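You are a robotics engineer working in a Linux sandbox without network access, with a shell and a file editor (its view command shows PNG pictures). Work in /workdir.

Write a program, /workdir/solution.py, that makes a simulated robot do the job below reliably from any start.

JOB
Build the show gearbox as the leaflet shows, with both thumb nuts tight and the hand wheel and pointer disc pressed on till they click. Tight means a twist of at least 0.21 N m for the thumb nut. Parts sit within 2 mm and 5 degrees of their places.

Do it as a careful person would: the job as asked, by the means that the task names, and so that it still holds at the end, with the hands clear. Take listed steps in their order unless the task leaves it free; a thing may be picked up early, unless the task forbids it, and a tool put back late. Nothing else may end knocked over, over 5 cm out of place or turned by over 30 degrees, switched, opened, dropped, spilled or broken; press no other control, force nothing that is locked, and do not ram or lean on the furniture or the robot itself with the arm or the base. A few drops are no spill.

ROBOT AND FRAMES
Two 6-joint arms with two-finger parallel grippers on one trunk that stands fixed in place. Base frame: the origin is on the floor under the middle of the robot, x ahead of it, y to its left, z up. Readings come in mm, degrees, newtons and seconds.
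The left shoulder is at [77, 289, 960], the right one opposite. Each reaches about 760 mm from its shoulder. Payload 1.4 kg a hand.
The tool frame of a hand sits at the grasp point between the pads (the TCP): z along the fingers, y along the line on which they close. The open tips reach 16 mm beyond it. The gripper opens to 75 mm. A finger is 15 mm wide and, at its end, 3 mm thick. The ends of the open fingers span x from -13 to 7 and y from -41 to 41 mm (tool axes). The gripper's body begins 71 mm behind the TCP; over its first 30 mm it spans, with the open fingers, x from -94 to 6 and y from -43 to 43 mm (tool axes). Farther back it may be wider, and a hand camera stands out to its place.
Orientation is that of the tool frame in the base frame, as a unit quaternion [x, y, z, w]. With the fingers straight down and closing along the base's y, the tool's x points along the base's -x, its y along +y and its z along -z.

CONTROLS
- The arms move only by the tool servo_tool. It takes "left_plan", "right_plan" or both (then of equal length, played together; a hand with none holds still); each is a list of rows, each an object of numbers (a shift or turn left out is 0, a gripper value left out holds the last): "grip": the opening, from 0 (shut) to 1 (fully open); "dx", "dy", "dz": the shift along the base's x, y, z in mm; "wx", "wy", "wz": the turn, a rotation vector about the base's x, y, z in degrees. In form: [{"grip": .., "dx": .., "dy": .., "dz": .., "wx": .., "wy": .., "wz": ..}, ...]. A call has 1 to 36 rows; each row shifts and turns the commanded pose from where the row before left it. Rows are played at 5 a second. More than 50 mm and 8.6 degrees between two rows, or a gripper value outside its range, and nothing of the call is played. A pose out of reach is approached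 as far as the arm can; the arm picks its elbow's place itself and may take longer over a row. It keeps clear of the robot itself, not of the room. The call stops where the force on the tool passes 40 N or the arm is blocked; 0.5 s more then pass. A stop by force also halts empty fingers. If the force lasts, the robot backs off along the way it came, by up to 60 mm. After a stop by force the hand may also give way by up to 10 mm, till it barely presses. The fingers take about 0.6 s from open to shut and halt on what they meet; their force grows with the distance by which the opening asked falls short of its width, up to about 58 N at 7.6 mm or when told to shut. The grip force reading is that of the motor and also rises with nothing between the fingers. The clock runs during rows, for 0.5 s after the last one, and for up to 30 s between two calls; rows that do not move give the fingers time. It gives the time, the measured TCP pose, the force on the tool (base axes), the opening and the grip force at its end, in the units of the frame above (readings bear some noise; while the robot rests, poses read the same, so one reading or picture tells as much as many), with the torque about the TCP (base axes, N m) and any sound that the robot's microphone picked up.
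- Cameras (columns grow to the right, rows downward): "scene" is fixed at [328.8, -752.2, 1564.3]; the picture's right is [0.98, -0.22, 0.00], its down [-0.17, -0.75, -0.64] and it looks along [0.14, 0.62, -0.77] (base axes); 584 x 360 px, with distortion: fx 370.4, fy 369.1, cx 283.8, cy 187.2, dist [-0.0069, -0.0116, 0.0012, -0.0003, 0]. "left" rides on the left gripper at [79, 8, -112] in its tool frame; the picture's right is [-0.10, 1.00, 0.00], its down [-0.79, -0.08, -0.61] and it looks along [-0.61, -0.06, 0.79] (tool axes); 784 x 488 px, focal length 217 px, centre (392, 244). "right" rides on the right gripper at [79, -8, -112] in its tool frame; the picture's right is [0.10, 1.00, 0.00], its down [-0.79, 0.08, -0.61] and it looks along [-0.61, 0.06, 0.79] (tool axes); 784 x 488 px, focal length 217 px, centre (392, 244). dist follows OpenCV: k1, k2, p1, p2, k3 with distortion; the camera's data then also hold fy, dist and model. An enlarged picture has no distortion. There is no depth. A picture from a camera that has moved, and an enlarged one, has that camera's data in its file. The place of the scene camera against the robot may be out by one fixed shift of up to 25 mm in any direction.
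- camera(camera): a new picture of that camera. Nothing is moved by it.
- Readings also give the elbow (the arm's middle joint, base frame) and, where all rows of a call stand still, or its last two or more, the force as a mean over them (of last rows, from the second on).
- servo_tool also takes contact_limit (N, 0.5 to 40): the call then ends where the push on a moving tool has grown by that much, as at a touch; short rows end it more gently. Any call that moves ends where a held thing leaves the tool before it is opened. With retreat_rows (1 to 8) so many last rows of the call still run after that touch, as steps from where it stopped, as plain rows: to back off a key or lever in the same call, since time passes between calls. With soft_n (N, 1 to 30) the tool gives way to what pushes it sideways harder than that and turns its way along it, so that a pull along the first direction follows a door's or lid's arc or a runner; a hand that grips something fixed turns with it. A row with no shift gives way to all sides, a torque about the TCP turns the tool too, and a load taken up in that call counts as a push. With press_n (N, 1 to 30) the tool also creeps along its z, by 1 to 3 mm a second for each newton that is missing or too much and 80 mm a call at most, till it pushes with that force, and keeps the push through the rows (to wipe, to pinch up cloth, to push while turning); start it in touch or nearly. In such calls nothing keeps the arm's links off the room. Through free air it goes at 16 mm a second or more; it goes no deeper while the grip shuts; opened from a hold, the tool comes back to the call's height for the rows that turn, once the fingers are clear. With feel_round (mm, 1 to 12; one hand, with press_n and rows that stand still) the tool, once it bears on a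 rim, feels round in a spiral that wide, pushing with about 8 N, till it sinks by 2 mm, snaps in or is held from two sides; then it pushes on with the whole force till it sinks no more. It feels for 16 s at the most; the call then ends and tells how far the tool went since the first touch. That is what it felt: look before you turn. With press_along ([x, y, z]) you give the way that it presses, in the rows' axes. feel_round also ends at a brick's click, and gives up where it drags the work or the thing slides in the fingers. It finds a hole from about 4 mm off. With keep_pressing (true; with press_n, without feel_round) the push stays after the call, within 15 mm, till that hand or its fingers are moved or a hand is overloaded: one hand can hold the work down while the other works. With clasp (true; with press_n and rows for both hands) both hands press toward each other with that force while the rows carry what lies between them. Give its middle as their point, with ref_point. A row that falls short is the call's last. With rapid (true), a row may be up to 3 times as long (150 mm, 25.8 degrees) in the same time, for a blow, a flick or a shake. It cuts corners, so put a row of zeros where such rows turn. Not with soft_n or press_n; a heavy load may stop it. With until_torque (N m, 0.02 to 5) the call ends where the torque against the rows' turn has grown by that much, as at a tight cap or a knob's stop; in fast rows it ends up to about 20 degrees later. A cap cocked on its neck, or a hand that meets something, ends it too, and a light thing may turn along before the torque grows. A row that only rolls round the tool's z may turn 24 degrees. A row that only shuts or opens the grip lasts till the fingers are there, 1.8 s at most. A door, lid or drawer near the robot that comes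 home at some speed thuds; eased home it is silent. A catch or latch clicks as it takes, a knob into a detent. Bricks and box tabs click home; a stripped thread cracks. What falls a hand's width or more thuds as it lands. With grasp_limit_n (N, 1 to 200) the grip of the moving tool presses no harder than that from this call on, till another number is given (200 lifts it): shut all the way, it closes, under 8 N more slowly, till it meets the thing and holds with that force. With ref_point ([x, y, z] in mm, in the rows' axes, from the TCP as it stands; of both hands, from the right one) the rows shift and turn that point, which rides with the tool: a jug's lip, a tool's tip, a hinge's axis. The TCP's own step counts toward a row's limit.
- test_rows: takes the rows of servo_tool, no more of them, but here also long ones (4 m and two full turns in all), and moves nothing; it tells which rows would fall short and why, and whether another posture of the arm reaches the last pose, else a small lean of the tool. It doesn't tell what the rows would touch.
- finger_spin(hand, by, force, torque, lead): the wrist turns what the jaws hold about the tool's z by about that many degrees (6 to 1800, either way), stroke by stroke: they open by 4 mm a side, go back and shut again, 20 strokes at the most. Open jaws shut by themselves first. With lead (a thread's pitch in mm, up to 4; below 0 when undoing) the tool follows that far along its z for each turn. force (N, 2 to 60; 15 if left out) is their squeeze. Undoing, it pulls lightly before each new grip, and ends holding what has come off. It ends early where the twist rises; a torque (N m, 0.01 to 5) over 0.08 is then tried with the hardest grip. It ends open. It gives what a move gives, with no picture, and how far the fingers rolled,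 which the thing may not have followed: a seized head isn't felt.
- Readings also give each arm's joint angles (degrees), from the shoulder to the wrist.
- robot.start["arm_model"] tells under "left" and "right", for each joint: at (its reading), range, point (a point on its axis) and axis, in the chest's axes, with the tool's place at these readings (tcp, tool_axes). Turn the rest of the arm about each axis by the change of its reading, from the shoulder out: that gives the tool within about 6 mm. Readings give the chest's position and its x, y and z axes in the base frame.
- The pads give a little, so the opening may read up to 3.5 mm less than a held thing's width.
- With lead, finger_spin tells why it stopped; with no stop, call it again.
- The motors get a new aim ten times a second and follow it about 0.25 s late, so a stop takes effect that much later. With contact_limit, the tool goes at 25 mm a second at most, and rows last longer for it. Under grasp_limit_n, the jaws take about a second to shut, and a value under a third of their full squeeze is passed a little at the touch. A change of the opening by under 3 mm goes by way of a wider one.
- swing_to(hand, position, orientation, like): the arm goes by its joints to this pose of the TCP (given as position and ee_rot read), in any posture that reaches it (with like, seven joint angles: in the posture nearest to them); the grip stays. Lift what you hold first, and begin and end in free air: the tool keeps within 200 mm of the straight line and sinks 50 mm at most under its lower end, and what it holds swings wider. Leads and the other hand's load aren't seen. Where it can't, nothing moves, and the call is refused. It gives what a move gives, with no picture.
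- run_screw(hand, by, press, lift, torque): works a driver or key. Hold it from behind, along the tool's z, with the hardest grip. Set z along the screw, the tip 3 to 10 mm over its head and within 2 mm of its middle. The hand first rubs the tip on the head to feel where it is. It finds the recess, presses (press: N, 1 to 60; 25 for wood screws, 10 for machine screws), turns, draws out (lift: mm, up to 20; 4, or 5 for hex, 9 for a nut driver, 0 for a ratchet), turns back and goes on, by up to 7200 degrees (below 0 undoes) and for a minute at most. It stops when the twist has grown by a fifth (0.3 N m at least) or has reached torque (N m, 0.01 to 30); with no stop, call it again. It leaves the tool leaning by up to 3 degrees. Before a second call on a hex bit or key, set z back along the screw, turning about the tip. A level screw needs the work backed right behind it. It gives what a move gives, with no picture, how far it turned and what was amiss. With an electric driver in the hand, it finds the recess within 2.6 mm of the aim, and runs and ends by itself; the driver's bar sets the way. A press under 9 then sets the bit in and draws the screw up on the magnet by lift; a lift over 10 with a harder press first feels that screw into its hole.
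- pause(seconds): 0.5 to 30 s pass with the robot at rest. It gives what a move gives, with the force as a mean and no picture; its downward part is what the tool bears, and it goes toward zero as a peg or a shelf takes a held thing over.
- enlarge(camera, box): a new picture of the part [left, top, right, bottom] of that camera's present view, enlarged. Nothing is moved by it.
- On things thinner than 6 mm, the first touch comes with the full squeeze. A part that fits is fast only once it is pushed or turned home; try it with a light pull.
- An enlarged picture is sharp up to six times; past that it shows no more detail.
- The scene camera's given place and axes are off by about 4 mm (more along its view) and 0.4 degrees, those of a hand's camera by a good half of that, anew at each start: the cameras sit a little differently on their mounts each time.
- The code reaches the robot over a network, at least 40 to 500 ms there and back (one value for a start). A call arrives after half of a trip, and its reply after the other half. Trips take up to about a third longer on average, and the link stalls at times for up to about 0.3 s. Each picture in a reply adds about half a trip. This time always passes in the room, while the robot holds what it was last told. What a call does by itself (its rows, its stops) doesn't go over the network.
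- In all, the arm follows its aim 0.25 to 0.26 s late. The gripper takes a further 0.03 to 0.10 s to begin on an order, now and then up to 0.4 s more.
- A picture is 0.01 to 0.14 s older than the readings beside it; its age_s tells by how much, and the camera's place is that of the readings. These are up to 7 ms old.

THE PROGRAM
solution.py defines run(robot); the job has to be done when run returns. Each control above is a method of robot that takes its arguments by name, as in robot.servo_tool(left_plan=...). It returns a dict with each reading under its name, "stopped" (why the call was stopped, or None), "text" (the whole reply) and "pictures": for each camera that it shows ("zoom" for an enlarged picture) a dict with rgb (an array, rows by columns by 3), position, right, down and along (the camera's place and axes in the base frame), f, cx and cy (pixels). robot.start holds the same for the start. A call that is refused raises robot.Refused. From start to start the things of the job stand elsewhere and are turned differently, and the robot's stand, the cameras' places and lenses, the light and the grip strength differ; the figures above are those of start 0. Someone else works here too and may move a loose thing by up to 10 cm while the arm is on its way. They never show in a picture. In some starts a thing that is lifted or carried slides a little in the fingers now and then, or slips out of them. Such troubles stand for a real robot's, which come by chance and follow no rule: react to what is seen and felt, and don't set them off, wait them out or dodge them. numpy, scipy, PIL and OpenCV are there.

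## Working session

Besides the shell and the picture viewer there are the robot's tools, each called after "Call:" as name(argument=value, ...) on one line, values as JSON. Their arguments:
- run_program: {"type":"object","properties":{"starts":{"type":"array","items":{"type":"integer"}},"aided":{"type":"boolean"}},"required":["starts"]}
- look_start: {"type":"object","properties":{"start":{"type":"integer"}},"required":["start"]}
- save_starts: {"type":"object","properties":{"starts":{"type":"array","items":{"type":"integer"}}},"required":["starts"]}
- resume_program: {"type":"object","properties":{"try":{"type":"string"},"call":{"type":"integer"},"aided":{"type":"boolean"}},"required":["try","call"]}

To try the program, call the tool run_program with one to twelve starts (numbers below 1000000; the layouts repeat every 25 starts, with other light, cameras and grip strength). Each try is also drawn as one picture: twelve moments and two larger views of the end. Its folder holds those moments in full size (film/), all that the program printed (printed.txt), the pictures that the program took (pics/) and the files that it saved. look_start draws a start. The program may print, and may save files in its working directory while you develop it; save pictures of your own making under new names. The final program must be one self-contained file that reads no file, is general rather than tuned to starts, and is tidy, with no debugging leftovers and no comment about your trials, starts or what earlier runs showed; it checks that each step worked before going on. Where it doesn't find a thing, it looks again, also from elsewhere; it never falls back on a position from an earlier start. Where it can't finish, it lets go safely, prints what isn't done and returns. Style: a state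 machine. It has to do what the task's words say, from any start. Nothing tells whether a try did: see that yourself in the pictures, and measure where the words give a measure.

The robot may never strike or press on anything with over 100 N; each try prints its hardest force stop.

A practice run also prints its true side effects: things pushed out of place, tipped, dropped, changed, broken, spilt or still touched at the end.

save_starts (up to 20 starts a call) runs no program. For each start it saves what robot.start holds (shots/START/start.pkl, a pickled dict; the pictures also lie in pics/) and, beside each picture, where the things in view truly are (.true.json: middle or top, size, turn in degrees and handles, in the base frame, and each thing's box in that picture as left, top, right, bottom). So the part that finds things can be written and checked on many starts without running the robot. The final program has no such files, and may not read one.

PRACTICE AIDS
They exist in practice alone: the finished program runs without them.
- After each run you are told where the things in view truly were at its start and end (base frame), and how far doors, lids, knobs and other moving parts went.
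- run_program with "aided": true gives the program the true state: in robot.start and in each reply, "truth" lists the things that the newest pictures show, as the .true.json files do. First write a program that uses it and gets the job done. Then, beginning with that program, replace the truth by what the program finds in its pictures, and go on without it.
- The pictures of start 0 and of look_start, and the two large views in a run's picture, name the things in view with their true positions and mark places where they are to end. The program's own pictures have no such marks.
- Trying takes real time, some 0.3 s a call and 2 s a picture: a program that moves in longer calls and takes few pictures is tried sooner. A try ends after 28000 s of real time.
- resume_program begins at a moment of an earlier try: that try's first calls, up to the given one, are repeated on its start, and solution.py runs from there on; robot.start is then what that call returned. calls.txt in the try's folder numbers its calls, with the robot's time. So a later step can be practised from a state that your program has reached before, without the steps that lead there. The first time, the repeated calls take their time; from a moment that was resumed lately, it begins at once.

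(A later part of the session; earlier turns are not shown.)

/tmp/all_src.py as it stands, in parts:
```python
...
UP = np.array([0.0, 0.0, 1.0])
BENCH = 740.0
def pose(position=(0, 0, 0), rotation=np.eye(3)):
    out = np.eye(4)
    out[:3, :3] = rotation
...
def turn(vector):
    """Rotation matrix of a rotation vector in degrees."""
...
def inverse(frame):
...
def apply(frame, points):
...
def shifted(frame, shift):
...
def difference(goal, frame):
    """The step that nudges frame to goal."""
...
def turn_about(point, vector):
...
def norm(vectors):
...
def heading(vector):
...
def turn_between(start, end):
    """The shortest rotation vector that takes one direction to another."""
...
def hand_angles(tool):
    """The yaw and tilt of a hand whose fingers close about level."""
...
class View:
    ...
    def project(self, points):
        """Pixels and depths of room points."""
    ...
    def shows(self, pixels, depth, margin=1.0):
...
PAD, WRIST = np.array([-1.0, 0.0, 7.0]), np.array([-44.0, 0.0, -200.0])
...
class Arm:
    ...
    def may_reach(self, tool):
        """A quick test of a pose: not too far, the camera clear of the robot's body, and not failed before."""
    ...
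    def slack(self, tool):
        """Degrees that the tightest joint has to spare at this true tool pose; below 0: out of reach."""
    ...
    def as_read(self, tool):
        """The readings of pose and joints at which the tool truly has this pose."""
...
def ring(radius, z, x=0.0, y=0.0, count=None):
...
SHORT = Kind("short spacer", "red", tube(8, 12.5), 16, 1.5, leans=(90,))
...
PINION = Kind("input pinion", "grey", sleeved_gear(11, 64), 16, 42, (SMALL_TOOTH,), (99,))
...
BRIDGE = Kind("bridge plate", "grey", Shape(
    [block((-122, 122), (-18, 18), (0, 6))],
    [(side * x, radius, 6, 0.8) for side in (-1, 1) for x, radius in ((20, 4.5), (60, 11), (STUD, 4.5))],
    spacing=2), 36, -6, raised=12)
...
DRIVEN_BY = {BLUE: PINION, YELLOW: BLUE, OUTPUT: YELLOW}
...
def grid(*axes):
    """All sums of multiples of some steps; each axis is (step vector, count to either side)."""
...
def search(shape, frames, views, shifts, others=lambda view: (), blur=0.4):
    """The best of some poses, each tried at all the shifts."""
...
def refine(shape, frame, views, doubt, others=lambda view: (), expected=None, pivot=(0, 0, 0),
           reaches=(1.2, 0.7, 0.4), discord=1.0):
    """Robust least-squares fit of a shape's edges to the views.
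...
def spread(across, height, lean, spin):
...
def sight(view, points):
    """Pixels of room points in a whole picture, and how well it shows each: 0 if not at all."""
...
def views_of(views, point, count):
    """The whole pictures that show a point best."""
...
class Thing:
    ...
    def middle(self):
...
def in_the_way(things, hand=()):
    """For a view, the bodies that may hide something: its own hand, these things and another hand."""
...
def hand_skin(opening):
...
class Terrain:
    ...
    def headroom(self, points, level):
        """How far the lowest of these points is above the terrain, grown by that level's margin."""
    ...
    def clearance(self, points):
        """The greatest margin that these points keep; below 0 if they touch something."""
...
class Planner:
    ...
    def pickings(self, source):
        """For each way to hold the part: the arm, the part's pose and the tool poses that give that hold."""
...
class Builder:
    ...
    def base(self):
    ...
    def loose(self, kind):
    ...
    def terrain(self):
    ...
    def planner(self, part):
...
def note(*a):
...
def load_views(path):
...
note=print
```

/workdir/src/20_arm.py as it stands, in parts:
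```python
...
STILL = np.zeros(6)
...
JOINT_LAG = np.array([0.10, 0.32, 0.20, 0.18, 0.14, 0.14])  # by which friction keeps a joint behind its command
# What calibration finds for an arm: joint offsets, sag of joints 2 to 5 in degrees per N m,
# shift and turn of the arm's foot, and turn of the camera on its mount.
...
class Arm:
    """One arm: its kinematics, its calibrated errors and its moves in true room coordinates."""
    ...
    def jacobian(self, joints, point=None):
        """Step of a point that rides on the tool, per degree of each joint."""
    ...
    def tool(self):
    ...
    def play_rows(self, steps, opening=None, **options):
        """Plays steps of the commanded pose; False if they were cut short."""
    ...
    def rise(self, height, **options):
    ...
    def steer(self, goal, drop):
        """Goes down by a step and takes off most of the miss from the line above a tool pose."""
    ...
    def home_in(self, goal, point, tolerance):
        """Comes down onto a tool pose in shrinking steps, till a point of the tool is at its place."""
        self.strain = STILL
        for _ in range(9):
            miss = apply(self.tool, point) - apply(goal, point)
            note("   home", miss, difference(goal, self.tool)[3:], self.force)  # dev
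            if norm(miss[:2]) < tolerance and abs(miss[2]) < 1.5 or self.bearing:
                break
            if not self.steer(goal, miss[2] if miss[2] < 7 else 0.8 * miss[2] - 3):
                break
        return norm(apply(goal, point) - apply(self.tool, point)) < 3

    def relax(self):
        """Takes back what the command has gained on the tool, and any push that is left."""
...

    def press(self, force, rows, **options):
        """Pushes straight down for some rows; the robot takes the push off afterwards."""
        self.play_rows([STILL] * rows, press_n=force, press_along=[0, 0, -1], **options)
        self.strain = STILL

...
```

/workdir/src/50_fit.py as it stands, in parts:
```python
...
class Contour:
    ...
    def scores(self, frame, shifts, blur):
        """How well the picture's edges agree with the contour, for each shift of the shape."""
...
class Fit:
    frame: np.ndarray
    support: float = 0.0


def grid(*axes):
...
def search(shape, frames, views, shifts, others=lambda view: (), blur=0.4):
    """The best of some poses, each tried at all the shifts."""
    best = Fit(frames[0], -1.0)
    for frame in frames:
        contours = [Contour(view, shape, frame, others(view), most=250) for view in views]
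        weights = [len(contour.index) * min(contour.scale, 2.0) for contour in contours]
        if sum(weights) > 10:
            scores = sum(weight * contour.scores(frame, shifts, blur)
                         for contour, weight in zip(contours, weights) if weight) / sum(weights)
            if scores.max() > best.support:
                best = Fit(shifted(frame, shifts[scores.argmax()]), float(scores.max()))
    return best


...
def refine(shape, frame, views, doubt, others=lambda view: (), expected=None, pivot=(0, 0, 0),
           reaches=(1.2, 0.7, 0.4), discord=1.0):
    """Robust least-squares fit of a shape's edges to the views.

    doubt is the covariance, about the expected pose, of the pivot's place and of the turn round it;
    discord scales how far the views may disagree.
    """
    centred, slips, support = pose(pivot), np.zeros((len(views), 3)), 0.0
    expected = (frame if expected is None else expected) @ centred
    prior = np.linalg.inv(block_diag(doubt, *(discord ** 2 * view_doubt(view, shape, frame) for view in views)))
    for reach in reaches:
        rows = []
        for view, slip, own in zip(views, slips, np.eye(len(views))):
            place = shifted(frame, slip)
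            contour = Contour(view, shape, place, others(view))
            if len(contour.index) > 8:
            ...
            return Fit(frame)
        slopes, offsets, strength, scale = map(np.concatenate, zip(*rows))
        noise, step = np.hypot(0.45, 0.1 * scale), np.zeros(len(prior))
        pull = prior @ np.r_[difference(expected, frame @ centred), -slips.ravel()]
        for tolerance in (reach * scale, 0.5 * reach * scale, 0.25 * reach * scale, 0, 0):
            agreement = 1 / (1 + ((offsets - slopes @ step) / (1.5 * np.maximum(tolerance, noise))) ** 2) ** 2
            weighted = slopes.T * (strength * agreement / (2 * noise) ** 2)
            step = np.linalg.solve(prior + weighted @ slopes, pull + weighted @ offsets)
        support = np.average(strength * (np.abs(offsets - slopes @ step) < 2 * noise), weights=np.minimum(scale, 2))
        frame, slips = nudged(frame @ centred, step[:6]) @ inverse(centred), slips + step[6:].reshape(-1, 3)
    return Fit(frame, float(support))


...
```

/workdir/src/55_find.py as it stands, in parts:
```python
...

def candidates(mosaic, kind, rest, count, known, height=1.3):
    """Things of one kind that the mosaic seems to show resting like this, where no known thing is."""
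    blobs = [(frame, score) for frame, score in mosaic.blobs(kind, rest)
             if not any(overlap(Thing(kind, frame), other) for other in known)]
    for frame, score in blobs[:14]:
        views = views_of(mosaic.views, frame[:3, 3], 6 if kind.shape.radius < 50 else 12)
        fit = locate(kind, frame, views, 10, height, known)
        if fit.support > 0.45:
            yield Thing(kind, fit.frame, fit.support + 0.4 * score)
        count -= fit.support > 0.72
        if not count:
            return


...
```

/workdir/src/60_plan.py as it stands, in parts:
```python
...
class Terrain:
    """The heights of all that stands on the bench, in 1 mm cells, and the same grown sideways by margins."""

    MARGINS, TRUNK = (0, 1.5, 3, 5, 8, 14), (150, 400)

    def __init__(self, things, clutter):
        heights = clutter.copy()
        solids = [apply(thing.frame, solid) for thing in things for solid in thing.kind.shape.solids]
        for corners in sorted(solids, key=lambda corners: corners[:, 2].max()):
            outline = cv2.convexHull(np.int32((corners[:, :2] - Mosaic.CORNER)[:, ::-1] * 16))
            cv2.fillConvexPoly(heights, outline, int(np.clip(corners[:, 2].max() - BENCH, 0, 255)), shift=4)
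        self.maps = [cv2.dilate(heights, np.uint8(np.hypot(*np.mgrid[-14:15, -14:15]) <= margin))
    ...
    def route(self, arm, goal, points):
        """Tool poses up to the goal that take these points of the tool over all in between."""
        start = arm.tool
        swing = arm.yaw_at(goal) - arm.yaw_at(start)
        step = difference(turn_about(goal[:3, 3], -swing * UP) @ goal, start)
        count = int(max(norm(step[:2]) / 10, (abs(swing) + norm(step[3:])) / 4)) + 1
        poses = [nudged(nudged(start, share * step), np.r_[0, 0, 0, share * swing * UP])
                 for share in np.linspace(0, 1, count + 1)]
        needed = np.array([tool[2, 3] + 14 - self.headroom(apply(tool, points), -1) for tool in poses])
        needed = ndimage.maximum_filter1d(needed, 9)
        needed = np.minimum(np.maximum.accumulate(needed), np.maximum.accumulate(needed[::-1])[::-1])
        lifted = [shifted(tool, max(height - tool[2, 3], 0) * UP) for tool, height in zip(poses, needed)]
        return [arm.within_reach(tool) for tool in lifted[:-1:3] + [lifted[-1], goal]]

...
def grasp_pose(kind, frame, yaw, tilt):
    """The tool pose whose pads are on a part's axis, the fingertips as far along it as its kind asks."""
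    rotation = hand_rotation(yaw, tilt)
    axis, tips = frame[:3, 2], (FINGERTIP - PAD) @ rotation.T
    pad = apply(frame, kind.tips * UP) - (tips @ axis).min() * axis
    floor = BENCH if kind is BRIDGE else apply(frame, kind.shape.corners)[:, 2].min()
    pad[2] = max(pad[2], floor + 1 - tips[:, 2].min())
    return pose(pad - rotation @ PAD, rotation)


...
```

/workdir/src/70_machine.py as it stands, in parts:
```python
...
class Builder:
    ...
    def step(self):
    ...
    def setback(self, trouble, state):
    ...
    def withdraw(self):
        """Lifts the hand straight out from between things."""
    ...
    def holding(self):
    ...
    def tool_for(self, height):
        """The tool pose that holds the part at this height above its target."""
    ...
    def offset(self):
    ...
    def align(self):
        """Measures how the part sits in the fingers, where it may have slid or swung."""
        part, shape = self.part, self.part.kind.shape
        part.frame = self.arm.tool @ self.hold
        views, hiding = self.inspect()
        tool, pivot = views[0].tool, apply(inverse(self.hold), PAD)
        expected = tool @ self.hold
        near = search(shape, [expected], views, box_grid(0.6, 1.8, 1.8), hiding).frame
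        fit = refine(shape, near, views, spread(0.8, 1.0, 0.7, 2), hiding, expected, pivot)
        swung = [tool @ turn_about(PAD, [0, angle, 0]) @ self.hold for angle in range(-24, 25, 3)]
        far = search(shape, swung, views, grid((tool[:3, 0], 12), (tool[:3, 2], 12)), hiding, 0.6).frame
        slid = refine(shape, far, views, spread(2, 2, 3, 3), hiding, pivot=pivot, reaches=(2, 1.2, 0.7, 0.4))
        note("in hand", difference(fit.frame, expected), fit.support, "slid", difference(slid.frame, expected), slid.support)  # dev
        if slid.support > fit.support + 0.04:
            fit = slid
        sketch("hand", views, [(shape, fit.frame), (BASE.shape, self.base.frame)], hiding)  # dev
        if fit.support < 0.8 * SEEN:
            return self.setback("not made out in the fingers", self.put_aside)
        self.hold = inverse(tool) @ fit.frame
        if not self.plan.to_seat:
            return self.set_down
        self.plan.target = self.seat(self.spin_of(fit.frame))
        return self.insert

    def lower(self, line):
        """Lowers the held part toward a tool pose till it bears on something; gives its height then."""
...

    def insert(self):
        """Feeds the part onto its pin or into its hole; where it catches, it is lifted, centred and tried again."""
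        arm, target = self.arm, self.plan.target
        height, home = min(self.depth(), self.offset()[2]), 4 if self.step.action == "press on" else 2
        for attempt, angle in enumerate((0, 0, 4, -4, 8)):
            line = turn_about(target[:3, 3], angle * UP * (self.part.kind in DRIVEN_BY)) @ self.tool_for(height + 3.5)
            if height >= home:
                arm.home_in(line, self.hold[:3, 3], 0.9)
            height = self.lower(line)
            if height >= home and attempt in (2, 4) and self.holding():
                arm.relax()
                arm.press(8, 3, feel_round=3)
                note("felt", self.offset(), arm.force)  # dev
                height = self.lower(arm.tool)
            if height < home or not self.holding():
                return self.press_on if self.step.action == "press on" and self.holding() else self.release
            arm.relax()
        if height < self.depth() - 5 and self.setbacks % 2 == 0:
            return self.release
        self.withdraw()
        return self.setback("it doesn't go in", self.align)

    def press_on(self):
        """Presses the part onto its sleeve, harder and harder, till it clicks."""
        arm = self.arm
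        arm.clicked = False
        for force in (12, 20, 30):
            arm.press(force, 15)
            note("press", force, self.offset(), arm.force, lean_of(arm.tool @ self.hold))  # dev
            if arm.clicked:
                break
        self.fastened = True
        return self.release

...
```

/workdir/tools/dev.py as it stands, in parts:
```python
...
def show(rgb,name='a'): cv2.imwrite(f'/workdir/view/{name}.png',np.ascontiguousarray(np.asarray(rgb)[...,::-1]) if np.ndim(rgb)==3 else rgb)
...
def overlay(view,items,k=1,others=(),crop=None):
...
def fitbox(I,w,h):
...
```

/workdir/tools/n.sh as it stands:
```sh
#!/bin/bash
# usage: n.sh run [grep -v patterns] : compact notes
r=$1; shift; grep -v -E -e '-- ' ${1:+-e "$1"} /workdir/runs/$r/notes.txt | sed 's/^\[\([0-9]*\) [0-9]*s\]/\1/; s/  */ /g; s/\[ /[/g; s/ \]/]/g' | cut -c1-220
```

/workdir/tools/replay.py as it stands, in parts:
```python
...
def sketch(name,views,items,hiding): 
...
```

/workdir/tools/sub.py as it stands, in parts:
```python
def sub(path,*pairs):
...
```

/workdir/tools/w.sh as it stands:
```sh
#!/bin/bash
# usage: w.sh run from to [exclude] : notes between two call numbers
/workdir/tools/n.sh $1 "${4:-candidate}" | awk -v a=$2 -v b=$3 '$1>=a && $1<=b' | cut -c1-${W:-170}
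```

View /workdir/view/a.png

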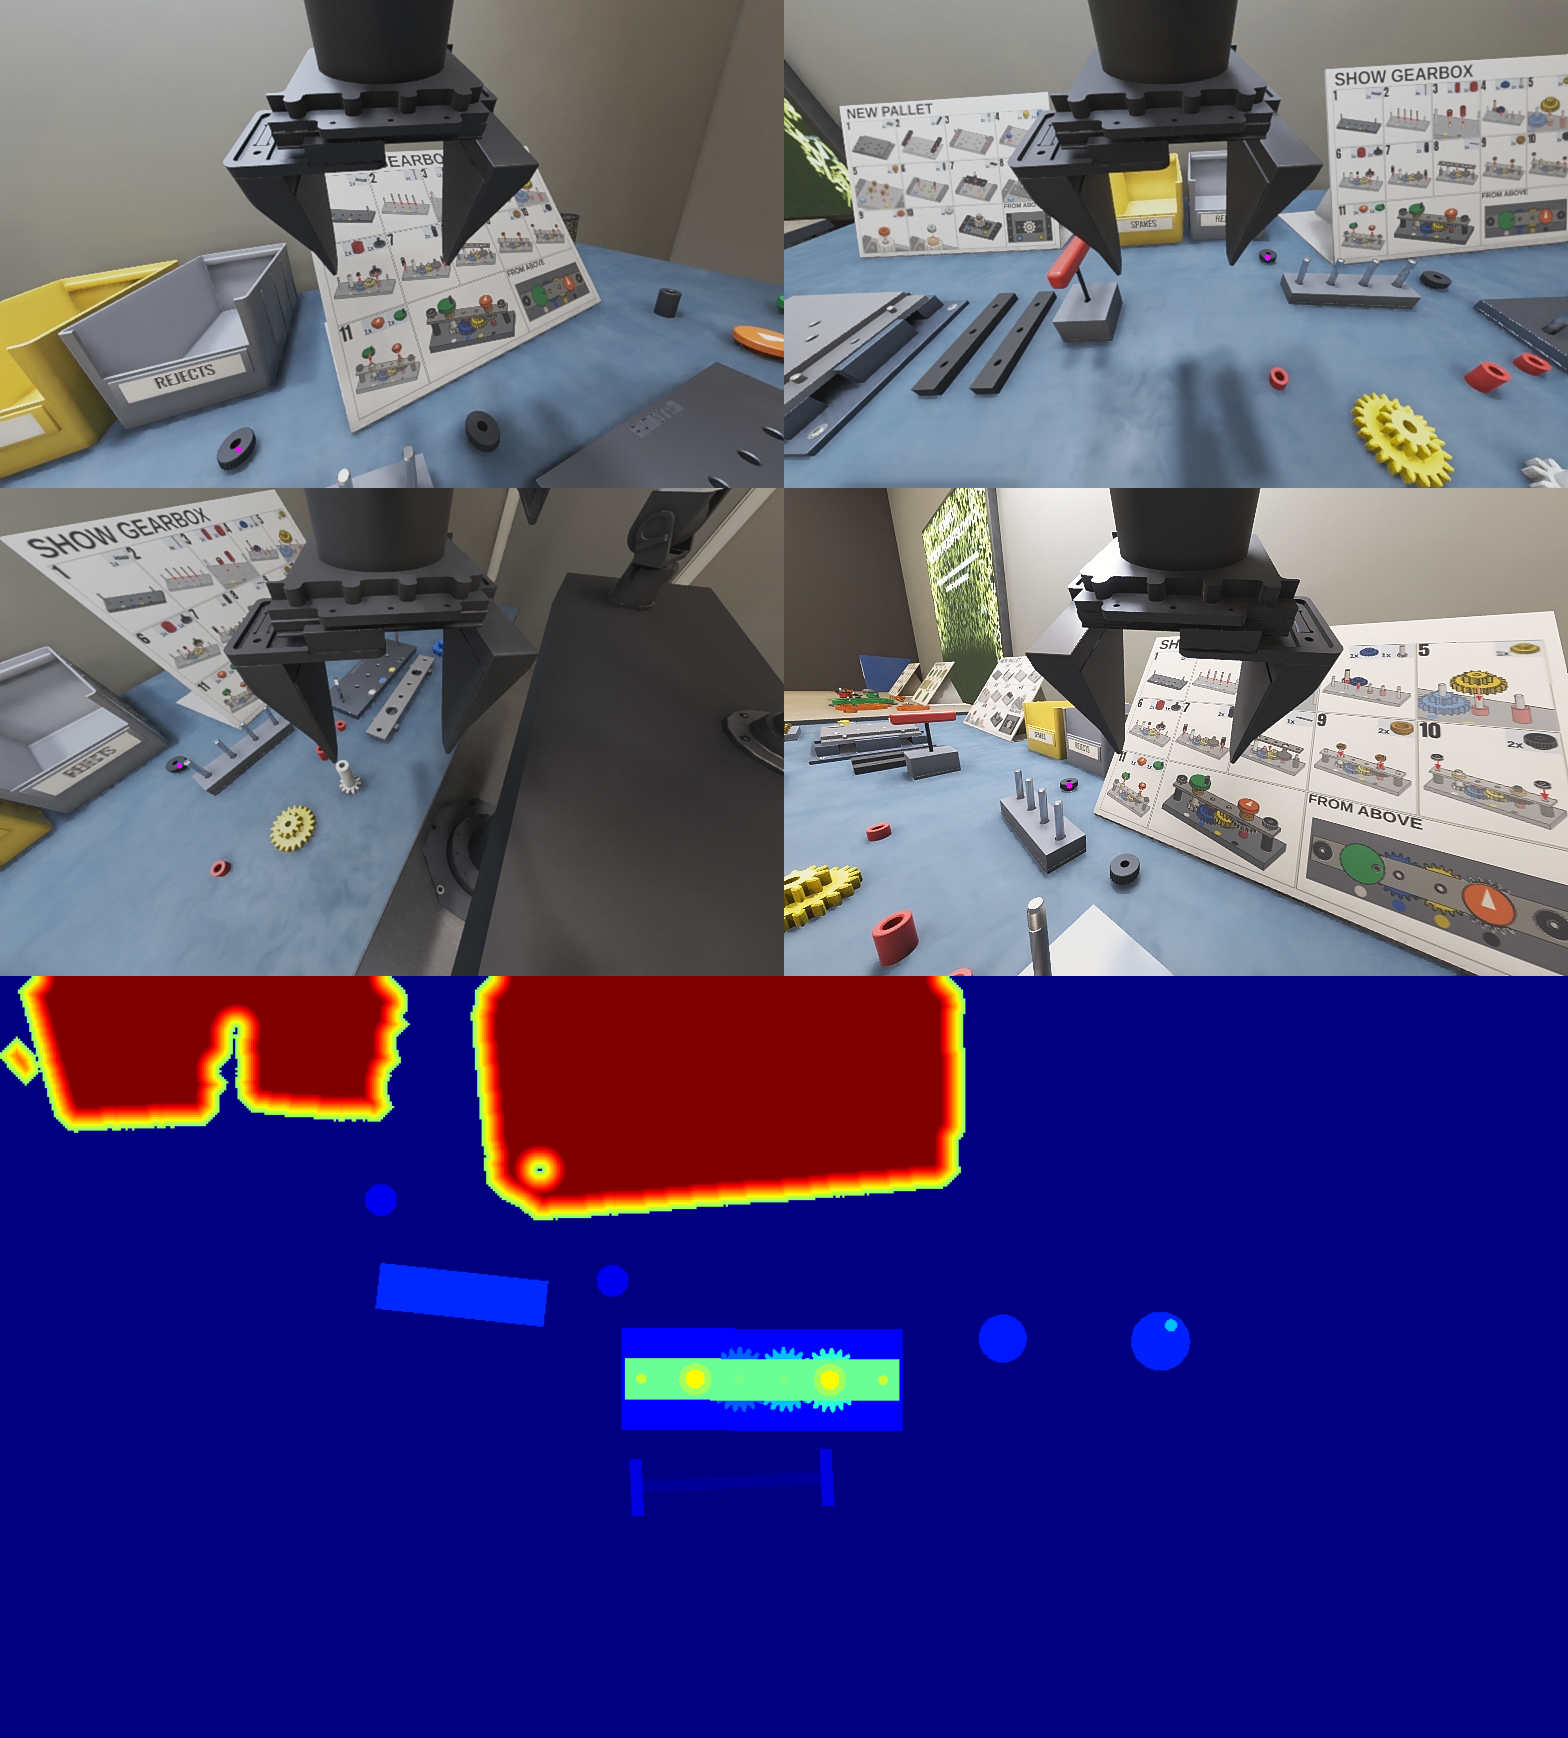

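```bash
cd /workdir && cat > /tmp/b.py <<'E'
exec(open('/workdir/tools/dev.py').read())
for n in('0569','0576'):
    vs,b=load_views(f'/workdir/runs/021_start7/sk{n}_hover.pkl')
    a=b.arm; g=b.part.frame@inverse(b.plan.hold)
    print(a.opening,a.joints,a.as_read(g)[1],a.limits.T,a.slack(g),a.errors[:6]); print(a.reply['text'])
E
python /tmp/b.py; grep -n "^\[57[0-4] " runs/021_start7/notes.txt
```

```text
58.0 [-0.4 66.4 46.3 48.1 89.   0.9] [-0.6  69.26 47.68 44.5  88.94  0.45] [[-148.  -88.    2.  -88.    2. -118.]
 [ 173.  118.  175.   88.  178.  118.]] 13.839071832101528 [ 0.57  0.99  0.05 -0.73  1.12 -0.53]
time: 792.0
left_position: [609.0, 300.3, 785.3]
left_ee_rot: [-0.01, 0.986, -0.009, 0.168]
left_contact_force: [-0.3, 0.2, 0.8]
left_mean force: [0.13, 0.46, 0.87]
left_torque: [-0.03, -0.02, 0.0]
left_opening: 58.0
left_grasp_force: 0.0
left_joint angles: [-0.4, 66.4, 0.0, 46.3, 48.1, 89.0, 0.9]
left_elbow: [322.1, 301.8, 1065.9]
right_position: [275.4, -445.2, 952.9]
right_ee_rot: [-0.114, 0.992, -0.012, 0.055]
right_contact_force: [-0.9, 0.7, -0.5]
right_mean force: [-0.62, 0.55, -0.69]
right_torque: [-0.03, -0.02, 0.04]
right_opening: 7.2
right_grasp_force: 0.0
right_joint angles: [-29.1, -0.9, 0.0, 111.0, 64.1, 87.5, -42.1]
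right_elbow: [74.2, -307.9, 1224.0]
left joints allow a turn about the tool's z of: [120.0, -120.0]
chest position: [0.1, -0.1, 960.0]
chest axes: [[1.0, 0.0, 0.0], [0.0, 1.0, 0.0], [0.0, 0.0, 1.0]]
58.0 [-1.1 67.6 45.2 48.2 85.8 -9.1] [-0.97 69.56 47.02 45.16 85.42 -9.31] [[-148.  -88.    2.  -88.    2. -118.]
 [ 173.  118.  175.   88.  178.  118.]] 13.511996329564141 [ 0.57  0.99  0.05 -0.73  1.12 -0.53]
time: 801.7
left_position: [610.5, 305.2, 779.8]
left_ee_rot: [0.075, 0.983, -0.021, 0.168]
left_contact_force: [2.0, 0.2, 0.4]
left_mean force: [2.78, -0.25, 0.27]
left_torque: [0.0, 0.02, 0.0]
left_opening: 58.0
left_grasp_force: 0.1
left_joint angles: [-1.1, 67.6, 0.0, 45.2, 48.2, 85.8, -9.1]
left_elbow: [324.0, 304.9, 1061.1]
right_position: [275.6, -445.3, 953.0]
right_ee_rot: [-0.114, 0.992, -0.012, 0.055]
right_contact_force: [0.0, 0.0, -0.8]
right_mean force: [-0.34, 0.47, -0.16]
right_torque: [-0.02, 0.01, -0.03]
right_opening: 7.2
right_grasp_force: 0.1
right_joint angles: [-29.1, -0.9, 0.0, 110.9, 64.1, 87.5, -42.1]
right_elbow: [74.2, -307.9, 1224.0]
left joints allow a turn about the tool's z of: [110.0, -130.0]
chest position: [0.1, -0.1, 960.0]
chest axes: [[1.0, 0.0, 0.0], [0.0, 1.0, 0.0], [0.0, 0.0, 1.0]]
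647:[570 1679s]    home [-1.72 -1.29 24.93] [ 0.15 -0.12 -0.5 ] [-2.86  0.07  0.36]
648:[571 1680s]    home [ 3.46 -0.4  12.86] [-0.01  0.57 -0.53] [-4.6 -0.4  1.8]
649:[572 1681s]    home [ 9.23 -0.3  11.32] [ 0.13  2.06 -0.19] [ 1.6 -0.1  4.4]
650:[574 1684s] SETBACK thumb nut the hand doesn't get there
651:[574 1684s] -- choose
652:[574 1684s] === step 16
653:[574 1685s] plan thumb nut [609.81 299.5  747.33] left [-10.  20.] [-38.29  19.81] 3.48 
654:[574 1685s] -- approach
```

```bash
cd /workdir && cat > /tmp/b.py <<'E'
exec(open('/workdir/tools/dev.py').read())
for run,n in (('021_start4',294),('021_start13',507),('021_start14',381),('021_start15',402),('021_start16',304)):
    vs,b=load_views(f'/workdir/runs/{run}/sk{n:04d}_hover.pkl'); part=b.part
    print(run,n,part.kind.name,part.middle)
    vs,b0=load_views(sorted(glob.glob(f'/workdir/runs/{run}/sv*.pkl'))[0])
    print('  survey',[(k,round(refine(part.kind.shape,part.frame,[v],spread(1.5,.4,.3,2),in_the_way([])).support,1)) for k,v in enumerate(vs) if sight(v,part.middle[None])[1][0]>0.1])
    out=[]
    for f in sorted(glob.glob(f'/workdir/runs/{run}/in*.pkl')):
        k=int(f[-8:-4])
        if k>n: break
        vs,b=load_views(f); v=vs[0]
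        if v.shows(*v.project(part.middle)): out.append((k,round(refine(part.kind.shape,part.frame,[v],spread(1.5,.4,.3,2),in_the_way([]),reaches=(3,2,1)).support,1)))
    print('  ',out)
E
python /tmp/b.py
```

```text
021_start4 294 blue double gear [ 314.99 -531.95  752.3 ]
  survey [(12, 0.8), (16, 0.8)]
   [(72, 0.7), (87, 0.7), (105, 0.7), (127, 0.7), (172, 0.7), (196, 0.7), (274, 0.7), (291, 0.7)]
021_start13 507 bush [ 248.77 -387.1   746.79]
  survey [(12, 0.9), (14, 0.7), (16, 0.9), (18, 0.9), (20, 0.8)]
   [(72, 0.8), (86, 0.8), (102, 0.8), (118, 0.8), (130, 0.8), (142, 0.8), (154, 0.8), (167, 0.8), (179, 0.8), (194, 0.8), (253, 0.8), (268, 0.8), (343, 0.0), (359, 0.0), (462, 0.0), (477, 0.0), (490, 0.8), (504, 0.8)]
021_start14 381 short spacer [454.69 228.71 746.33]
  survey [(0, 0.8), (1, 0.8), (3, 0.8), (4, 0.7), (5, 0.8), (6, 0.8), (10, 0.8), (22, 0.8), (23, 0.9)]
   [(162, 0.7), (207, 0.7), (225, 0.7), (242, 0.7), (257, 0.8), (272, 0.8), (290, 0.9), (313, 0.8), (326, 0.8), (344, 0.6), (357, 0.8), (377, 0.7)]
021_start15 402 pillar [ 413.14 -365.03  759.1 ]
  survey [(12, 1.0), (13, 1.0), (16, 0.9), (17, 0.9), (18, 0.9), (20, 0.9)]
   [(74, 0.8), (89, 0.8), (101, 0.8), (112, 0.8), (125, 0.8), (149, 0.8), (161, 0.8), (177, 0.8), (193, 0.8), (215, 0.8), (230, 0.7), (246, 0.7), (261, 0.7), (277, 0.8), (352, 0.3), (372, 0.3)]
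021_start16 304 yellow double gear [313.39 223.24 752.14]
  survey [(0, 0.8), (4, 0.9), (5, 0.8), (6, 0.8), (8, 0.8), (20, 0.9), (21, 0.7), (22, 0.9)]
   [(283, 0.6), (300, 0.7)]
```

```bash
cd /workdir && grep strokes runs/021_start6/notes.txt; tools/w.sh 021_start6 655 682 'register' | cut -c1-150; for s in 4 7 11 12 13 14 15 17; do grep -h " twist " runs/021_start$s/notes.txt | grep -v servo | awk '{printf "%s/%s ", $4,$5} END{print ""}'; done
```

```text
[562 1431s] strokes left 17 [30.97 28.  ] 7.53
[711 2376s] strokes right 17 [75.59 12.  ] 7.61
657 home [-0.37 0.95 0.03] [0.19 -0.83 -0.14] [-5.7 5.3 -0.5]
659 ! servo_tool STOP stopped in row 15 (left hand): the torque grew by the amount asked; the commanded pose is now the measured one
660 twist 0.16 0.38 -1.17 -84.13
661 twist 0.2 0.38 -1.61 -86.69
662 twist 0.3 0.38 -2.14 -89.17
663 twist 0.27 0.38 -1.98 -92.32
664 twist 0.34 0.38 -2.62 -94.68
665 twist 0.37 0.38 -2.72 -97.58
666 twist 0.36 0.38 -2.87 -100.42
667 twist 0.38 0.38 -2.75 -103.55
668 twist 0.28 0.38 -3.09 -106.21
669 twist 0.61 0.38 -2.77 -109.55
671 ! servo_tool left hand out of reach, approached as far as the arm can: row 1 (row 1: the arm can't take that pose from this posture; short by 0.0 
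672 ! servo_tool left hand out of reach, approached as far as the arm can: row 1 (row 1: the arm can't take that pose from this posture; short by 6.0 
672 home [2.22 0.97 8.03] [0.04 -1.86 136.06] [-3.7 2.2 -0.2]
673 home [3.19 0.33 2.7] [1.19 -0.5 40.44] [-2.5 0.9 -0.1]
674 home [2.52 1.76 -0.36] [0.31 -0.34 11.82] [-7. 5.8 -0.3]
675 home [-0.27 -0.09 0.77] [-0.01 -0.04 4.1] [-1.6 1.4 -0.5]
677 ! servo_tool STOP stopped in row 2 (left hand): the torque grew by the amount asked; the commanded pose is now the measured one
678 twist 0.37 0.38 -2.23 25.87
679 twist 0.37 0.38 -2.98 23.64
680 twist 0.52 0.38 -3.6 21.27
681 twist 0.52 0.38 -3.72 20.89
0.16/0.41 0.2/0.41 0.27/0.41 0.32/0.41 0.35/0.41 0.37/0.41 0.42/0.41 0.42/0.41 0.07/0.42 0.17/0.42 0.21/0.42 0.25/0.42 0.32/0.42 0.31/0.42 0.36/0.42 0.44/0.42 0.46/0.42 
0.17/0.4 0.23/0.4 0.24/0.4 0.27/0.4 0.38/0.4 0.36/0.4 0.25/0.4 0.38/0.4 0.45/0.4 0.38/0.4 0.22/0.4 0.4/0.4 0.4/0.4 0.15/0.41 0.21/0.41 0.32/0.41 0.35/0.41 0.35/0.41 0.42/0.41 0.45/0.41 
0.18/0.41 0.25/0.41 0.3/0.41 0.44/0.41 0.37/0.41 0.38/0.41 0.38/0.41 0.51/0.41 0.46/0.41 0.15/0.41 0.18/0.41 0.24/0.41 0.28/0.41 0.29/0.41 0.39/0.41 0.31/0.41 0.27/0.41 0.37/0.41 0.46/0.41 0.26/0.41 0.49/0.41 0.4/0.41 0.53/0.41 0.5/0.41 
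0.11/0.43 0.17/0.43 0.29/0.43 0.3/0.43 0.34/0.43 0.36/0.43 0.45/0.43 0.41/0.43 0.41/0.43 0.52/0.43 0.39/0.43 0.38/0.43 0.44/0.43 0.47/0.43 0.15/0.4 0.21/0.4 0.29/0.4 0.31/0.4 0.38/0.4 0.41/0.4 0.36/0.4 0.41/0.4 0.46/0.4 
0.12/0.42 0.19/0.42 0.27/0.42 0.27/0.42 0.29/0.42 0.37/0.42 0.36/0.42 0.45/0.42 0.4/0.42 0.63/0.42 0.2/0.42 0.5/0.42 0.54/0.42 0.15/0.41 0.15/0.41 0.25/0.41 0.24/0.41 0.3/0.41 0.28/0.41 0.36/0.41 0.45/0.41 0.43/0.41 
0.1/0.41 0.27/0.41 0.13/0.41 0.19/0.41 0.24/0.41 0.3/0.41 0.34/0.41 0.36/0.41 0.51/0.41 0.44/0.41 0.12/0.4 0.14/0.4 0.19/0.4 0.2/0.4 0.28/0.4 0.29/0.4 0.35/0.4 0.45/0.4 0.4/0.4 
0.08/0.42 0.22/0.42 0.27/0.42 0.26/0.42 0.34/0.42 0.39/0.42 0.46/0.42 0.5/0.42 0.08/0.42 0.17/0.42 0.17/0.42 0.23/0.42 0.28/0.42 0.29/0.42 0.3/0.42 0.38/0.42 0.42/0.42 0.47/0.42 0.21/0.42 0.45/0.42 0.43/0.42 
0.17/0.42 0.21/0.42 0.26/0.42 0.28/0.42 0.32/0.42 0.35/0.42 0.41/0.42 0.42/0.42 0.5/0.42 0.49/0.42 0.13/0.41 0.21/0.41 0.19/0.41 0.26/0.41 0.3/0.41 0.36/0.41 0.39/0.41 0.43/0.41 0.48/0.41 
```

```bash
cd /workdir && cat tools/sub.py; cat > /tmp/b.py <<'E'
exec(open('/workdir/tools/dev.py').read())
vs,b=load_views('/workdir/runs/021_start16/sv0478.pkl')
p=b.loose(SHORT)[0]; print(p.frame,heading(p.frame[:3,2]),b.base.middle)
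P=b.planner(p); pts=hand_skin(28)
for arm,frame,tools in P.pickings(p.frame):
    t=tools[0]
    if arm.slack(t)>0: print(arm.side,np.array(hand_angles(t)),arm.may_reach(t),round(arm.slack(t)),P.terrain.clearance(apply(t,pts)),P.terrain.headroom(apply(t,pts),0),apply(t,PAD)-p.middle)
v=views_of(vs,p.middle,2)
show(np.hstack([fitbox(overlay(x,[(SHORT.shape,p.frame)],3,crop=250),780,600)[:400,:500] for x in v]))
E
python /tmp/b.py
```

```text
def sub(path,*pairs):
    path='/workdir/'+path; s=open(path).read()
    for a,b in pairs:
        if isinstance(a,tuple):
            i=s.index(a[0]); j=s.index(a[1],i) if a[1] else len(s); s=s[:i]+b+s[j:]
        else:
            assert a in s,a; s=s.replace(a,b)
    open(path,'w').write(s)
[[ -0.     0.7    0.72 519.81]
 [  0.     0.72  -0.7  -38.98]
 [ -1.    -0.    -0.   746.27]
 [  0.     0.     0.     1.  ]] -44.33102280654673 [452.18 -32.66 776.3 ]
left [-44.33  20.  ] True 6 -1 -3.7616087530622053 [ 0.28 -0.28  3.76]
left [-44.33  20.  ] True 6 -1 -0.9347817658741633 [-0.1   0.1   3.76]
right [-44.33  20.  ] True 8 -1 -3.7616087530622053 [ 0.28 -0.28  3.76]
right [-44.33  20.  ] True 8 -1 -0.9347817658741633 [-0.1   0.1   3.76]
right [-224.33    4.  ] True 5 -1 -0.7333643574746702 [-1.53  1.5   2.29]
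right [-224.33    4.  ] True 5 -1 -0.7333643574746702 [-1.56  1.52  2.29]
left [-44.33  28.  ] True 20 -1 -0.7333643574746702 [-0.47  0.46  4.2 ]
left [-44.33  28.  ] True 20 -1 -0.7333643574746702 [-0.82  0.8   4.2 ]
right [-44.33  28.  ] True 12 -1 -0.7333643574746702 [-0.47  0.46  4.2 ]
right [-44.33  28.  ] True 12 -1 -0.7333643574746702 [-0.82  0.8   4.2 ]
right [-224.33   -5.  ] True 10 -1 -9.768017042286715 [-2.29  2.23  1.94]
right [-224.33   -5.  ] True 10 -1 -9.768017042286715 [-2.35  2.3   1.94]
left [-44.33  34.  ] True 27 -1 -6.4960780572604335 [-1.07  1.05  4.38]
left [-44.33  34.  ] True 27 -1 -6.4960780572604335 [-1.31  1.28  4.38]
right [-44.33  34.  ] True 14 -1 -6.4960780572604335 [-1.07  1.05  4.38]
right [-44.33  34.  ] True 14 -1 -6.4960780572604335 [-1.31  1.28  4.38]
left [-44.33  39.  ] True 31 -1 -11.541260006543439 [-1.59  1.56  4.43]
left [-44.33  39.  ] True 31 -1 -11.541260006543439 [-1.67  1.64  4.43]
right [-44.33  39.  ] True 15 -1 -11.541260006543439 [-1.59  1.56  4.43]
right [-44.33  39.  ] True 15 -1 -11.541260006543439 [-1.67  1.64  4.43]
right [-224.33  -15.  ] True 13 -1 -26.34452227201689 [-2.94  2.87  2.02]
right [-224.33  -15.  ] True 13 -1 -26.34452227201689 [-3.27  3.2   2.02]
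left [-44.33  44.  ] True 35 -1 -13.697462794506578 [-2.13  2.08  4.4 ]
left [-44.33  44.  ] True 35 -1 -13.697462794506578 [-2.    1.96  4.4 ]
right [-44.33  44.  ] True 16 -1 -13.697462794506578 [-2.13  2.08  4.4 ]
right [-44.33  44.  ] True 16 -1 -13.697462794506578 [-2.    1.96  4.4 ]
left [-44.33  48.  ] True 37 -1 -21.118346214378107 [-2.56  2.5   4.31]
left [-44.33  48.  ] True 37 -1 -21.118346214378107 [-2.24  2.18  4.31]
right [-44.33  48.  ] True 16 -1 -21.118346214378107 [-2.56  2.5   4.31]
right [-44.33  48.  ] True 16 -1 -21.118346214378107 [-2.24  2.18  4.31]
left [-44.33  52.  ] True 39 -1 -17.69993841270434 [-3.    2.93  4.17]
left [-44.33  52.  ] True 39 -1 -23.262367261693043 [-2.44  2.39  4.17]
right [-44.33  52.  ] True 16 -1 -17.69993841270434 [-3.    2.93  4.17]
right [-44.33  52.  ] True 16 -1 -23.262367261693043 [-2.44  2.39  4.17]
right [-224.33  -27.  ] True 14 -1 -42.52577333498732 [-3.75  3.66  1.75]
right [-224.33  -27.  ] True 14 -1 -42.52577333498732 [-4.11  4.02  1.75]
right [-224.33  -35.  ] True 14 -1 -53.00453910950853 [-4.28  4.18  1.35]
right [-224.33  -35.  ] True 14 -1 -53.00453910950853 [-4.49  4.39  1.35]
right [-224.33  -41.  ] True 14 -1 -64.06804361991874 [-4.67  4.56  0.95]
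right [-224.33  -41.  ] True 14 -1 -64.06804361991874 [-4.67  4.56  0.95]
```

View /workdir/view/a.png

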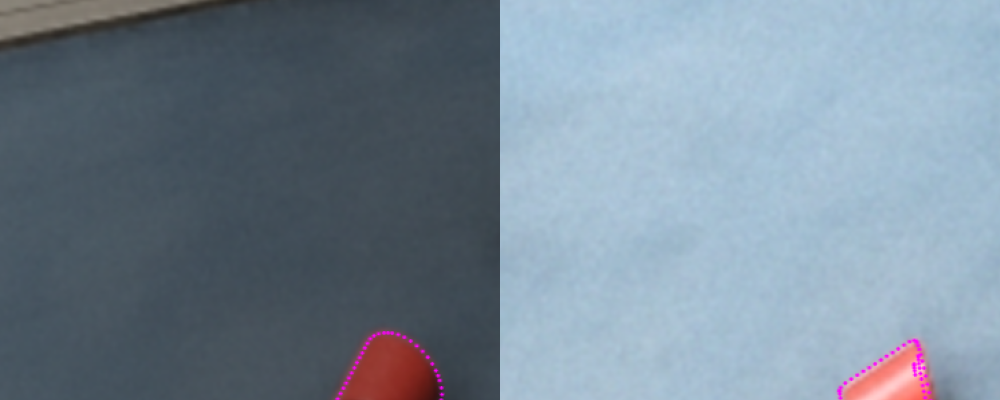

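```bash
cd /workdir && cat > /tmp/e.py <<'E'
exec(open('/workdir/tools/sub.py').read())
sub('src/60_plan.py',
("""    floor = BENCH if kind is BRIDGE else apply(frame, kind.shape.corners)[:, 2].min()
""","""    floor = BENCH if kind is BRIDGE else max(apply(frame, kind.shape.corners)[:, 2].min(), BENCH)
"""),
("""        needed = ndimage.maximum_filter1d(needed, 9)
""","""        if norm(step[:2]) > 40:
            lowest = np.array([(points @ tool[2, :3]).min() for tool in poses])
            needed = np.maximum(needed, BENCH + self.TALLEST_PART + 12 - lowest)
        needed = ndimage.maximum_filter1d(needed, 9)
"""),
("    MARGINS, TRUNK = (0, 1.5, 3, 5, 8, 14), (150, 400)","    MARGINS, TRUNK, TALLEST_PART = (0, 1.5, 3, 5, 8, 14), (150, 400), PINION.shape.height"))
sub('src/55_find.py',
("def candidates(mosaic, kind, rest, count, known, height=1.3):","def candidates(mosaic, kind, rest, count, known, height=0.0):"))
sub('src/50_fit.py',
("""    frame: np.ndarray
    support: float = 0.0
""","""    frame: np.ndarray
    support: float = 0.0   # the share of the shape's edges that the pictures bear out
    evidence: float = 0.0  # the same, counting for more where more edges show
"""),
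("    best = Fit(frames[0], -1.0)","    best = Fit(frames[0])"),
("""            if scores.max() > best.support:
                best = Fit(shifted(frame, shifts[scores.argmax()]), float(scores.max()))
""","""            evidence = scores.max() * np.sqrt(sum(weights))
            if evidence > best.evidence:
                best = Fit(shifted(frame, shifts[scores.argmax()]), scores.max(), evidence)
"""),
("    centred, slips, support = pose(pivot), np.zeros((len(views), 3)), 0.0","    centred, slips = pose(pivot), np.zeros((len(views), 3))"),
("""        support = np.average(strength * (np.abs(offsets - slopes @ step) < 2 * noise), weights=np.minimum(scale, 2))
""",""),
("""    return Fit(frame, float(support))
""","""    weights = np.minimum(scale, 2.0)
    support = np.average(strength * (np.abs(offsets - slopes @ step) < 2 * noise), weights=weights)
    return Fit(frame, support, support * np.sqrt(weights.sum()))
"""))
sub('src/20_arm.py',
("""# What calibration finds""","""JOINT_GIVE = np.degrees(1 / np.array([80, 80, 80, 10, 10, 10]))  # per N m
# What calibration finds"""),
("""difference(goal, self.tool)[3:], self.force)  # dev
            if norm(miss[:2]) < tolerance and abs(miss[2]) < 1.5 or self.bearing:
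                break
            if not self.steer(goal, miss[2] if miss[2] < 7 else 0.8 * miss[2] - 3):
                break
        return norm(apply(goal, point) - apply(self.tool, point)) < 3
""","""difference(goal, self.tool)[3:], self.force, self.opening)  # dev
            if norm(miss[:2]) < tolerance and -2.2 < miss[2] < 1.5 or self.bearing:
                break
            drop = 0.8 * miss[2] - 3 if miss[2] > 7 else 0.0 if -2.2 < miss[2] < 0 else miss[2]
            if not self.steer(goal, drop):
                break
        return norm(apply(goal, point) - apply(self.tool, point)) < 3.5
"""),
("""    def press(self, force, rows, **options):
        \"\"\"Pushes straight down for some rows; the robot takes the push off afterwards.\"\"\"
        self.play_rows([STILL] * rows, press_n=force, press_along=[0, 0, -1], **options)
""","""    def rock(self, point):
        \"\"\"Pushes down lightly with a point of the tool, the push leaning to each side in turn.\"\"\"
        levers = np.degrees(self.jacobian(self.joints, apply(self.read, point))[:3]) / 1000
        give = self.jacobian(self.joints) * JOINT_GIVE @ levers.T
        strains = [self.strain, *np.r_[[-3.5 * UP], ring(1.0, -3.5, count=8)] @ give.T, np.r_[-4 * UP, 0, 0, 0]]
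        self.play_rows(np.repeat(np.diff(strains, axis=0) / 2, 2, axis=0))

    def press(self, force):
        \"\"\"Pushes straight down for three seconds; the robot takes the push off afterwards.\"\"\"
        self.play_rows([STILL] * 15, press_n=force, press_along=[0, 0, -1])
"""))
sub('src/70_machine.py',
("        if slid.support > fit.support + 0.04:","        if slid.support > fit.support + 0.04 and slid.evidence > 1.05 * fit.evidence:"),
("arm.press(force, 15)","arm.press(force)"),
(("    def insert(self):","    def press_on"),'''    def insert(self):
        """Feeds the part onto its pin or into its hole; where it catches, it is rocked, or lifted and tried again."""
        arm, foot, depth = self.arm, self.hold[:3, 3], self.depth()
        height, home = min(depth, self.offset()[2]), 4 if self.step.action == "press on" else 2
        for attempt, angle in enumerate((0, 0, 4, -4) if self.part.kind in DRIVEN_BY else (0, 0, 0)):
            line = turn_about(self.plan.target[:3, 3], angle * UP) @ self.tool_for(height + 3.5)
            if attempt:
                arm.rise(14, stride=7)
            if height >= home:
                arm.home_in(line, foot, 0.9)
            height = self.lower(line)
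            if home <= height < depth + 3 and self.holding():
                arm.rock(foot)
                note("rocked", self.offset(), arm.force)  # dev
                height = self.lower(line)
            if not self.holding():
                return self.release
            astray = height >= depth + 3 or norm(self.offset()[:2]) > 6
            if height < home and not astray:
                return self.press_on if self.step.action == "press on" else self.release
            arm.relax()
            if astray:
                break
        if height < depth - 5 and not astray and self.setbacks % 2:
            return self.release
        self.withdraw()
        return self.setback("it doesn't go in", self.align)

'''))
E
python /tmp/e.py; cat > tools/slidetest.py <<'E'
"""replay align with a perturbed hold: slidetest.py size glob"""
exec(open('/workdir/tools/dev.py').read())
keep_views=sketch=lambda *a:None
L=[]; note=lambda *a:L.append(a)
size=float(sys.argv[1]); rng=np.random.default_rng(1); R={}
for f in sorted(sum((glob.glob('/workdir/runs/'+g) for g in sys.argv[2:]),[])):
    vs,b=load_views(f); L.clear()
    if b.hold is None: continue
    Arm.look=lambda s,*a,**k: vs.pop(0)
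    true=b.hold; d=rng.uniform(-1,1,3)*size*[6,6,12]
    b.hold=turn_about(PAD,[0,d[2],0])@shifted(true,[d[0],0,d[1]])
    b.setback=lambda *a:None
    st=b.align(); e=difference(b.hold,true); ang=norm(turn_between(b.hold[:3,2],true[:3,2]))
    bad=st is None or norm(e[:3])>2.6 or ang>3
    R.setdefault(b.part.kind.name,[]).append(bad)
    if bad: print(f[-25:-4].split('start')[-1],b.part.kind.name,d,e[:3],round(ang,1),round(L[-1][2],2),round(L[-1][5],2),flush=True)
print({k:f'{sum(v)}/{len(v)}' for k,v in R.items()})
E
export OMP_NUM_THREADS=1; python tools/replay.py 021_start16/in0396.pkl; (timeout 560 python tools/slidetest.py 1 '021_start1[1-4]/in*.pkl' > /tmp/o1.txt 2>&1 & timeout 560 python tools/slidetest.py 1 '021_start1[5-7]/in*.pkl' '021_start[46]/in*.pkl' > /tmp/o2.txt 2>&1; wait); cat /tmp/o1.txt /tmp/o2.txt
```

```text
16/in0396 short  [ 0.34 1.64 -0.34] 0.65 | [0.54 0.19 1.41] 0.81 | [-0.5 0.15 0.69 -0.01 0.27 -0.04] 0.78 slid [-1.73 -0.28 11. 2.71 23.53 0.5 ] 0.86 |
11/in0333 short spacer [-2.68 -4.07 11.28] [ 0.61  0.15 -2.76] 11.4 0.43 0.35
{'shaft': '0/16', 'short spacer': '1/8', 'long spacer': '0/4', 'input pinion': '0/4', 'blue double gear': '0/4', 'yellow double gear': '0/4', 'output gear': '0/4', 'pillar': '0/8', 'bridge plate': '0/4', 'bush': '0/8', 'thumb nut': '0/8', 'hand wheel': '0/4', 'pointer disc': '0/4'}
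15/in0322 yellow double gear [5.54 2.7  0.99] [ 0.51  0.49 -2.76] 0.4 0.3 0.75
15/in0352 short spacer [-2.68 -4.07 11.28] [ -6.8    0.03 -14.24] 28.7 0.31 0.53
16/in0178 short spacer [ 4.74 -0.93  2.15] [-1.38  0.1   1.04] 9.6 0.54 0.58
16/in0396 short spacer [-4.03 -1.5  -4.4 ] [-4.41 -0.2  -9.57] 23.6 0.51 0.84
17/in0701 thumb nut [-0.14 -3.45 -8.82] [-0.85 -1.05 -0.29] 5.6 0.47 0.6
4/in0961 pointer disc [-2.55  3.39 -5.97] [-2.37 -0.03 -1.94] 0.2 0.28 0.82
{'shaft': '0/20', 'short spacer': '3/10', 'long spacer': '0/5', 'input pinion': '0/5', 'blue double gear': '0/5', 'yellow double gear': '1/5', 'output gear': '0/4', 'pillar': '0/8', 'bridge plate': '0/4', 'bush': '0/8', 'thumb nut': '1/8', 'hand wheel': '0/4', 'pointer disc': '1/4'}
```

```bash
cd /workdir && cat > /tmp/e.py <<'E'
exec(open('/workdir/tools/sub.py').read())
sub('src/70_machine.py',
(("        swung = [tool @","        sketch(\"hand\""),'''        first = fit  # dev
        for reach in (3, 6, 12):
            swung = [tool @ turn_about(PAD, swing) @ self.hold for swing in grid(([0, 3, 0], 2 * reach // 3))]
            far = search(shape, swung, views, grid((tool[:3, 0], reach), (tool[:3, 2], reach)), hiding, 0.5).frame
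            slid = refine(shape, far, views, spread(2, 2, 3, 3), hiding, pivot=pivot, reaches=(2, 1.2, 0.7, 0.4))
            if slid.support > fit.support + 0.04 and slid.evidence > 1.05 * fit.evidence:
                fit = slid
        note("in hand", difference(first.frame, expected), first.support, "slid", difference(fit.frame, expected), fit.support)  # dev
'''))
E
python /tmp/e.py; export OMP_NUM_THREADS=1; python tools/replay.py 021_start16/in0396.pkl; (timeout 560 python tools/slidetest.py 1 '021_start1[1-4]/in*.pkl' > /tmp/o1.txt 2>&1 & timeout 560 python tools/slidetest.py 1 '021_start1[5-7]/in*.pkl' '021_start[46]/in*.pkl' > /tmp/o2.txt 2>&1; wait); cat /tmp/o1.txt /tmp/o2.txt
```

```text
16/in0396 short  [ 0.34 1.64 -0.34] 0.65 | [0.54 0.19 1.41] 0.81 | [-0.5 0.15 0.69 -0.01 0.27 -0.04] 0.78 slid [-0.5 0.15 0.69 -0.01 0.27 -0.04] 0.78 |
{'shaft': '0/16', 'short spacer': '0/8', 'long spacer': '0/4', 'input pinion': '0/4', 'blue double gear': '0/4', 'yellow double gear': '0/4', 'output gear': '0/4', 'pillar': '0/8', 'bridge plate': '0/4', 'bush': '0/8', 'thumb nut': '0/8', 'hand wheel': '0/4', 'pointer disc': '0/4'}
15/in0322 yellow double gear [5.54 2.7  0.99] [ 0.51  0.49 -2.76] 0.4 0.3 0.75
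17/in0701 thumb nut [-0.14 -3.45 -8.82] [-0.88 -1.07 -0.26] 6.1 0.47 0.61
4/in0961 pointer disc [-2.55  3.39 -5.97] [-2.49 -0.02 -1.74] 0.2 0.28 0.82
{'shaft': '0/20', 'short spacer': '0/10', 'long spacer': '0/5', 'input pinion': '0/5', 'blue double gear': '0/5', 'yellow double gear': '1/5', 'output gear': '0/4', 'pillar': '0/8', 'bridge plate': '0/4', 'bush': '0/8', 'thumb nut': '1/8', 'hand wheel': '0/4', 'pointer disc': '1/4'}
```

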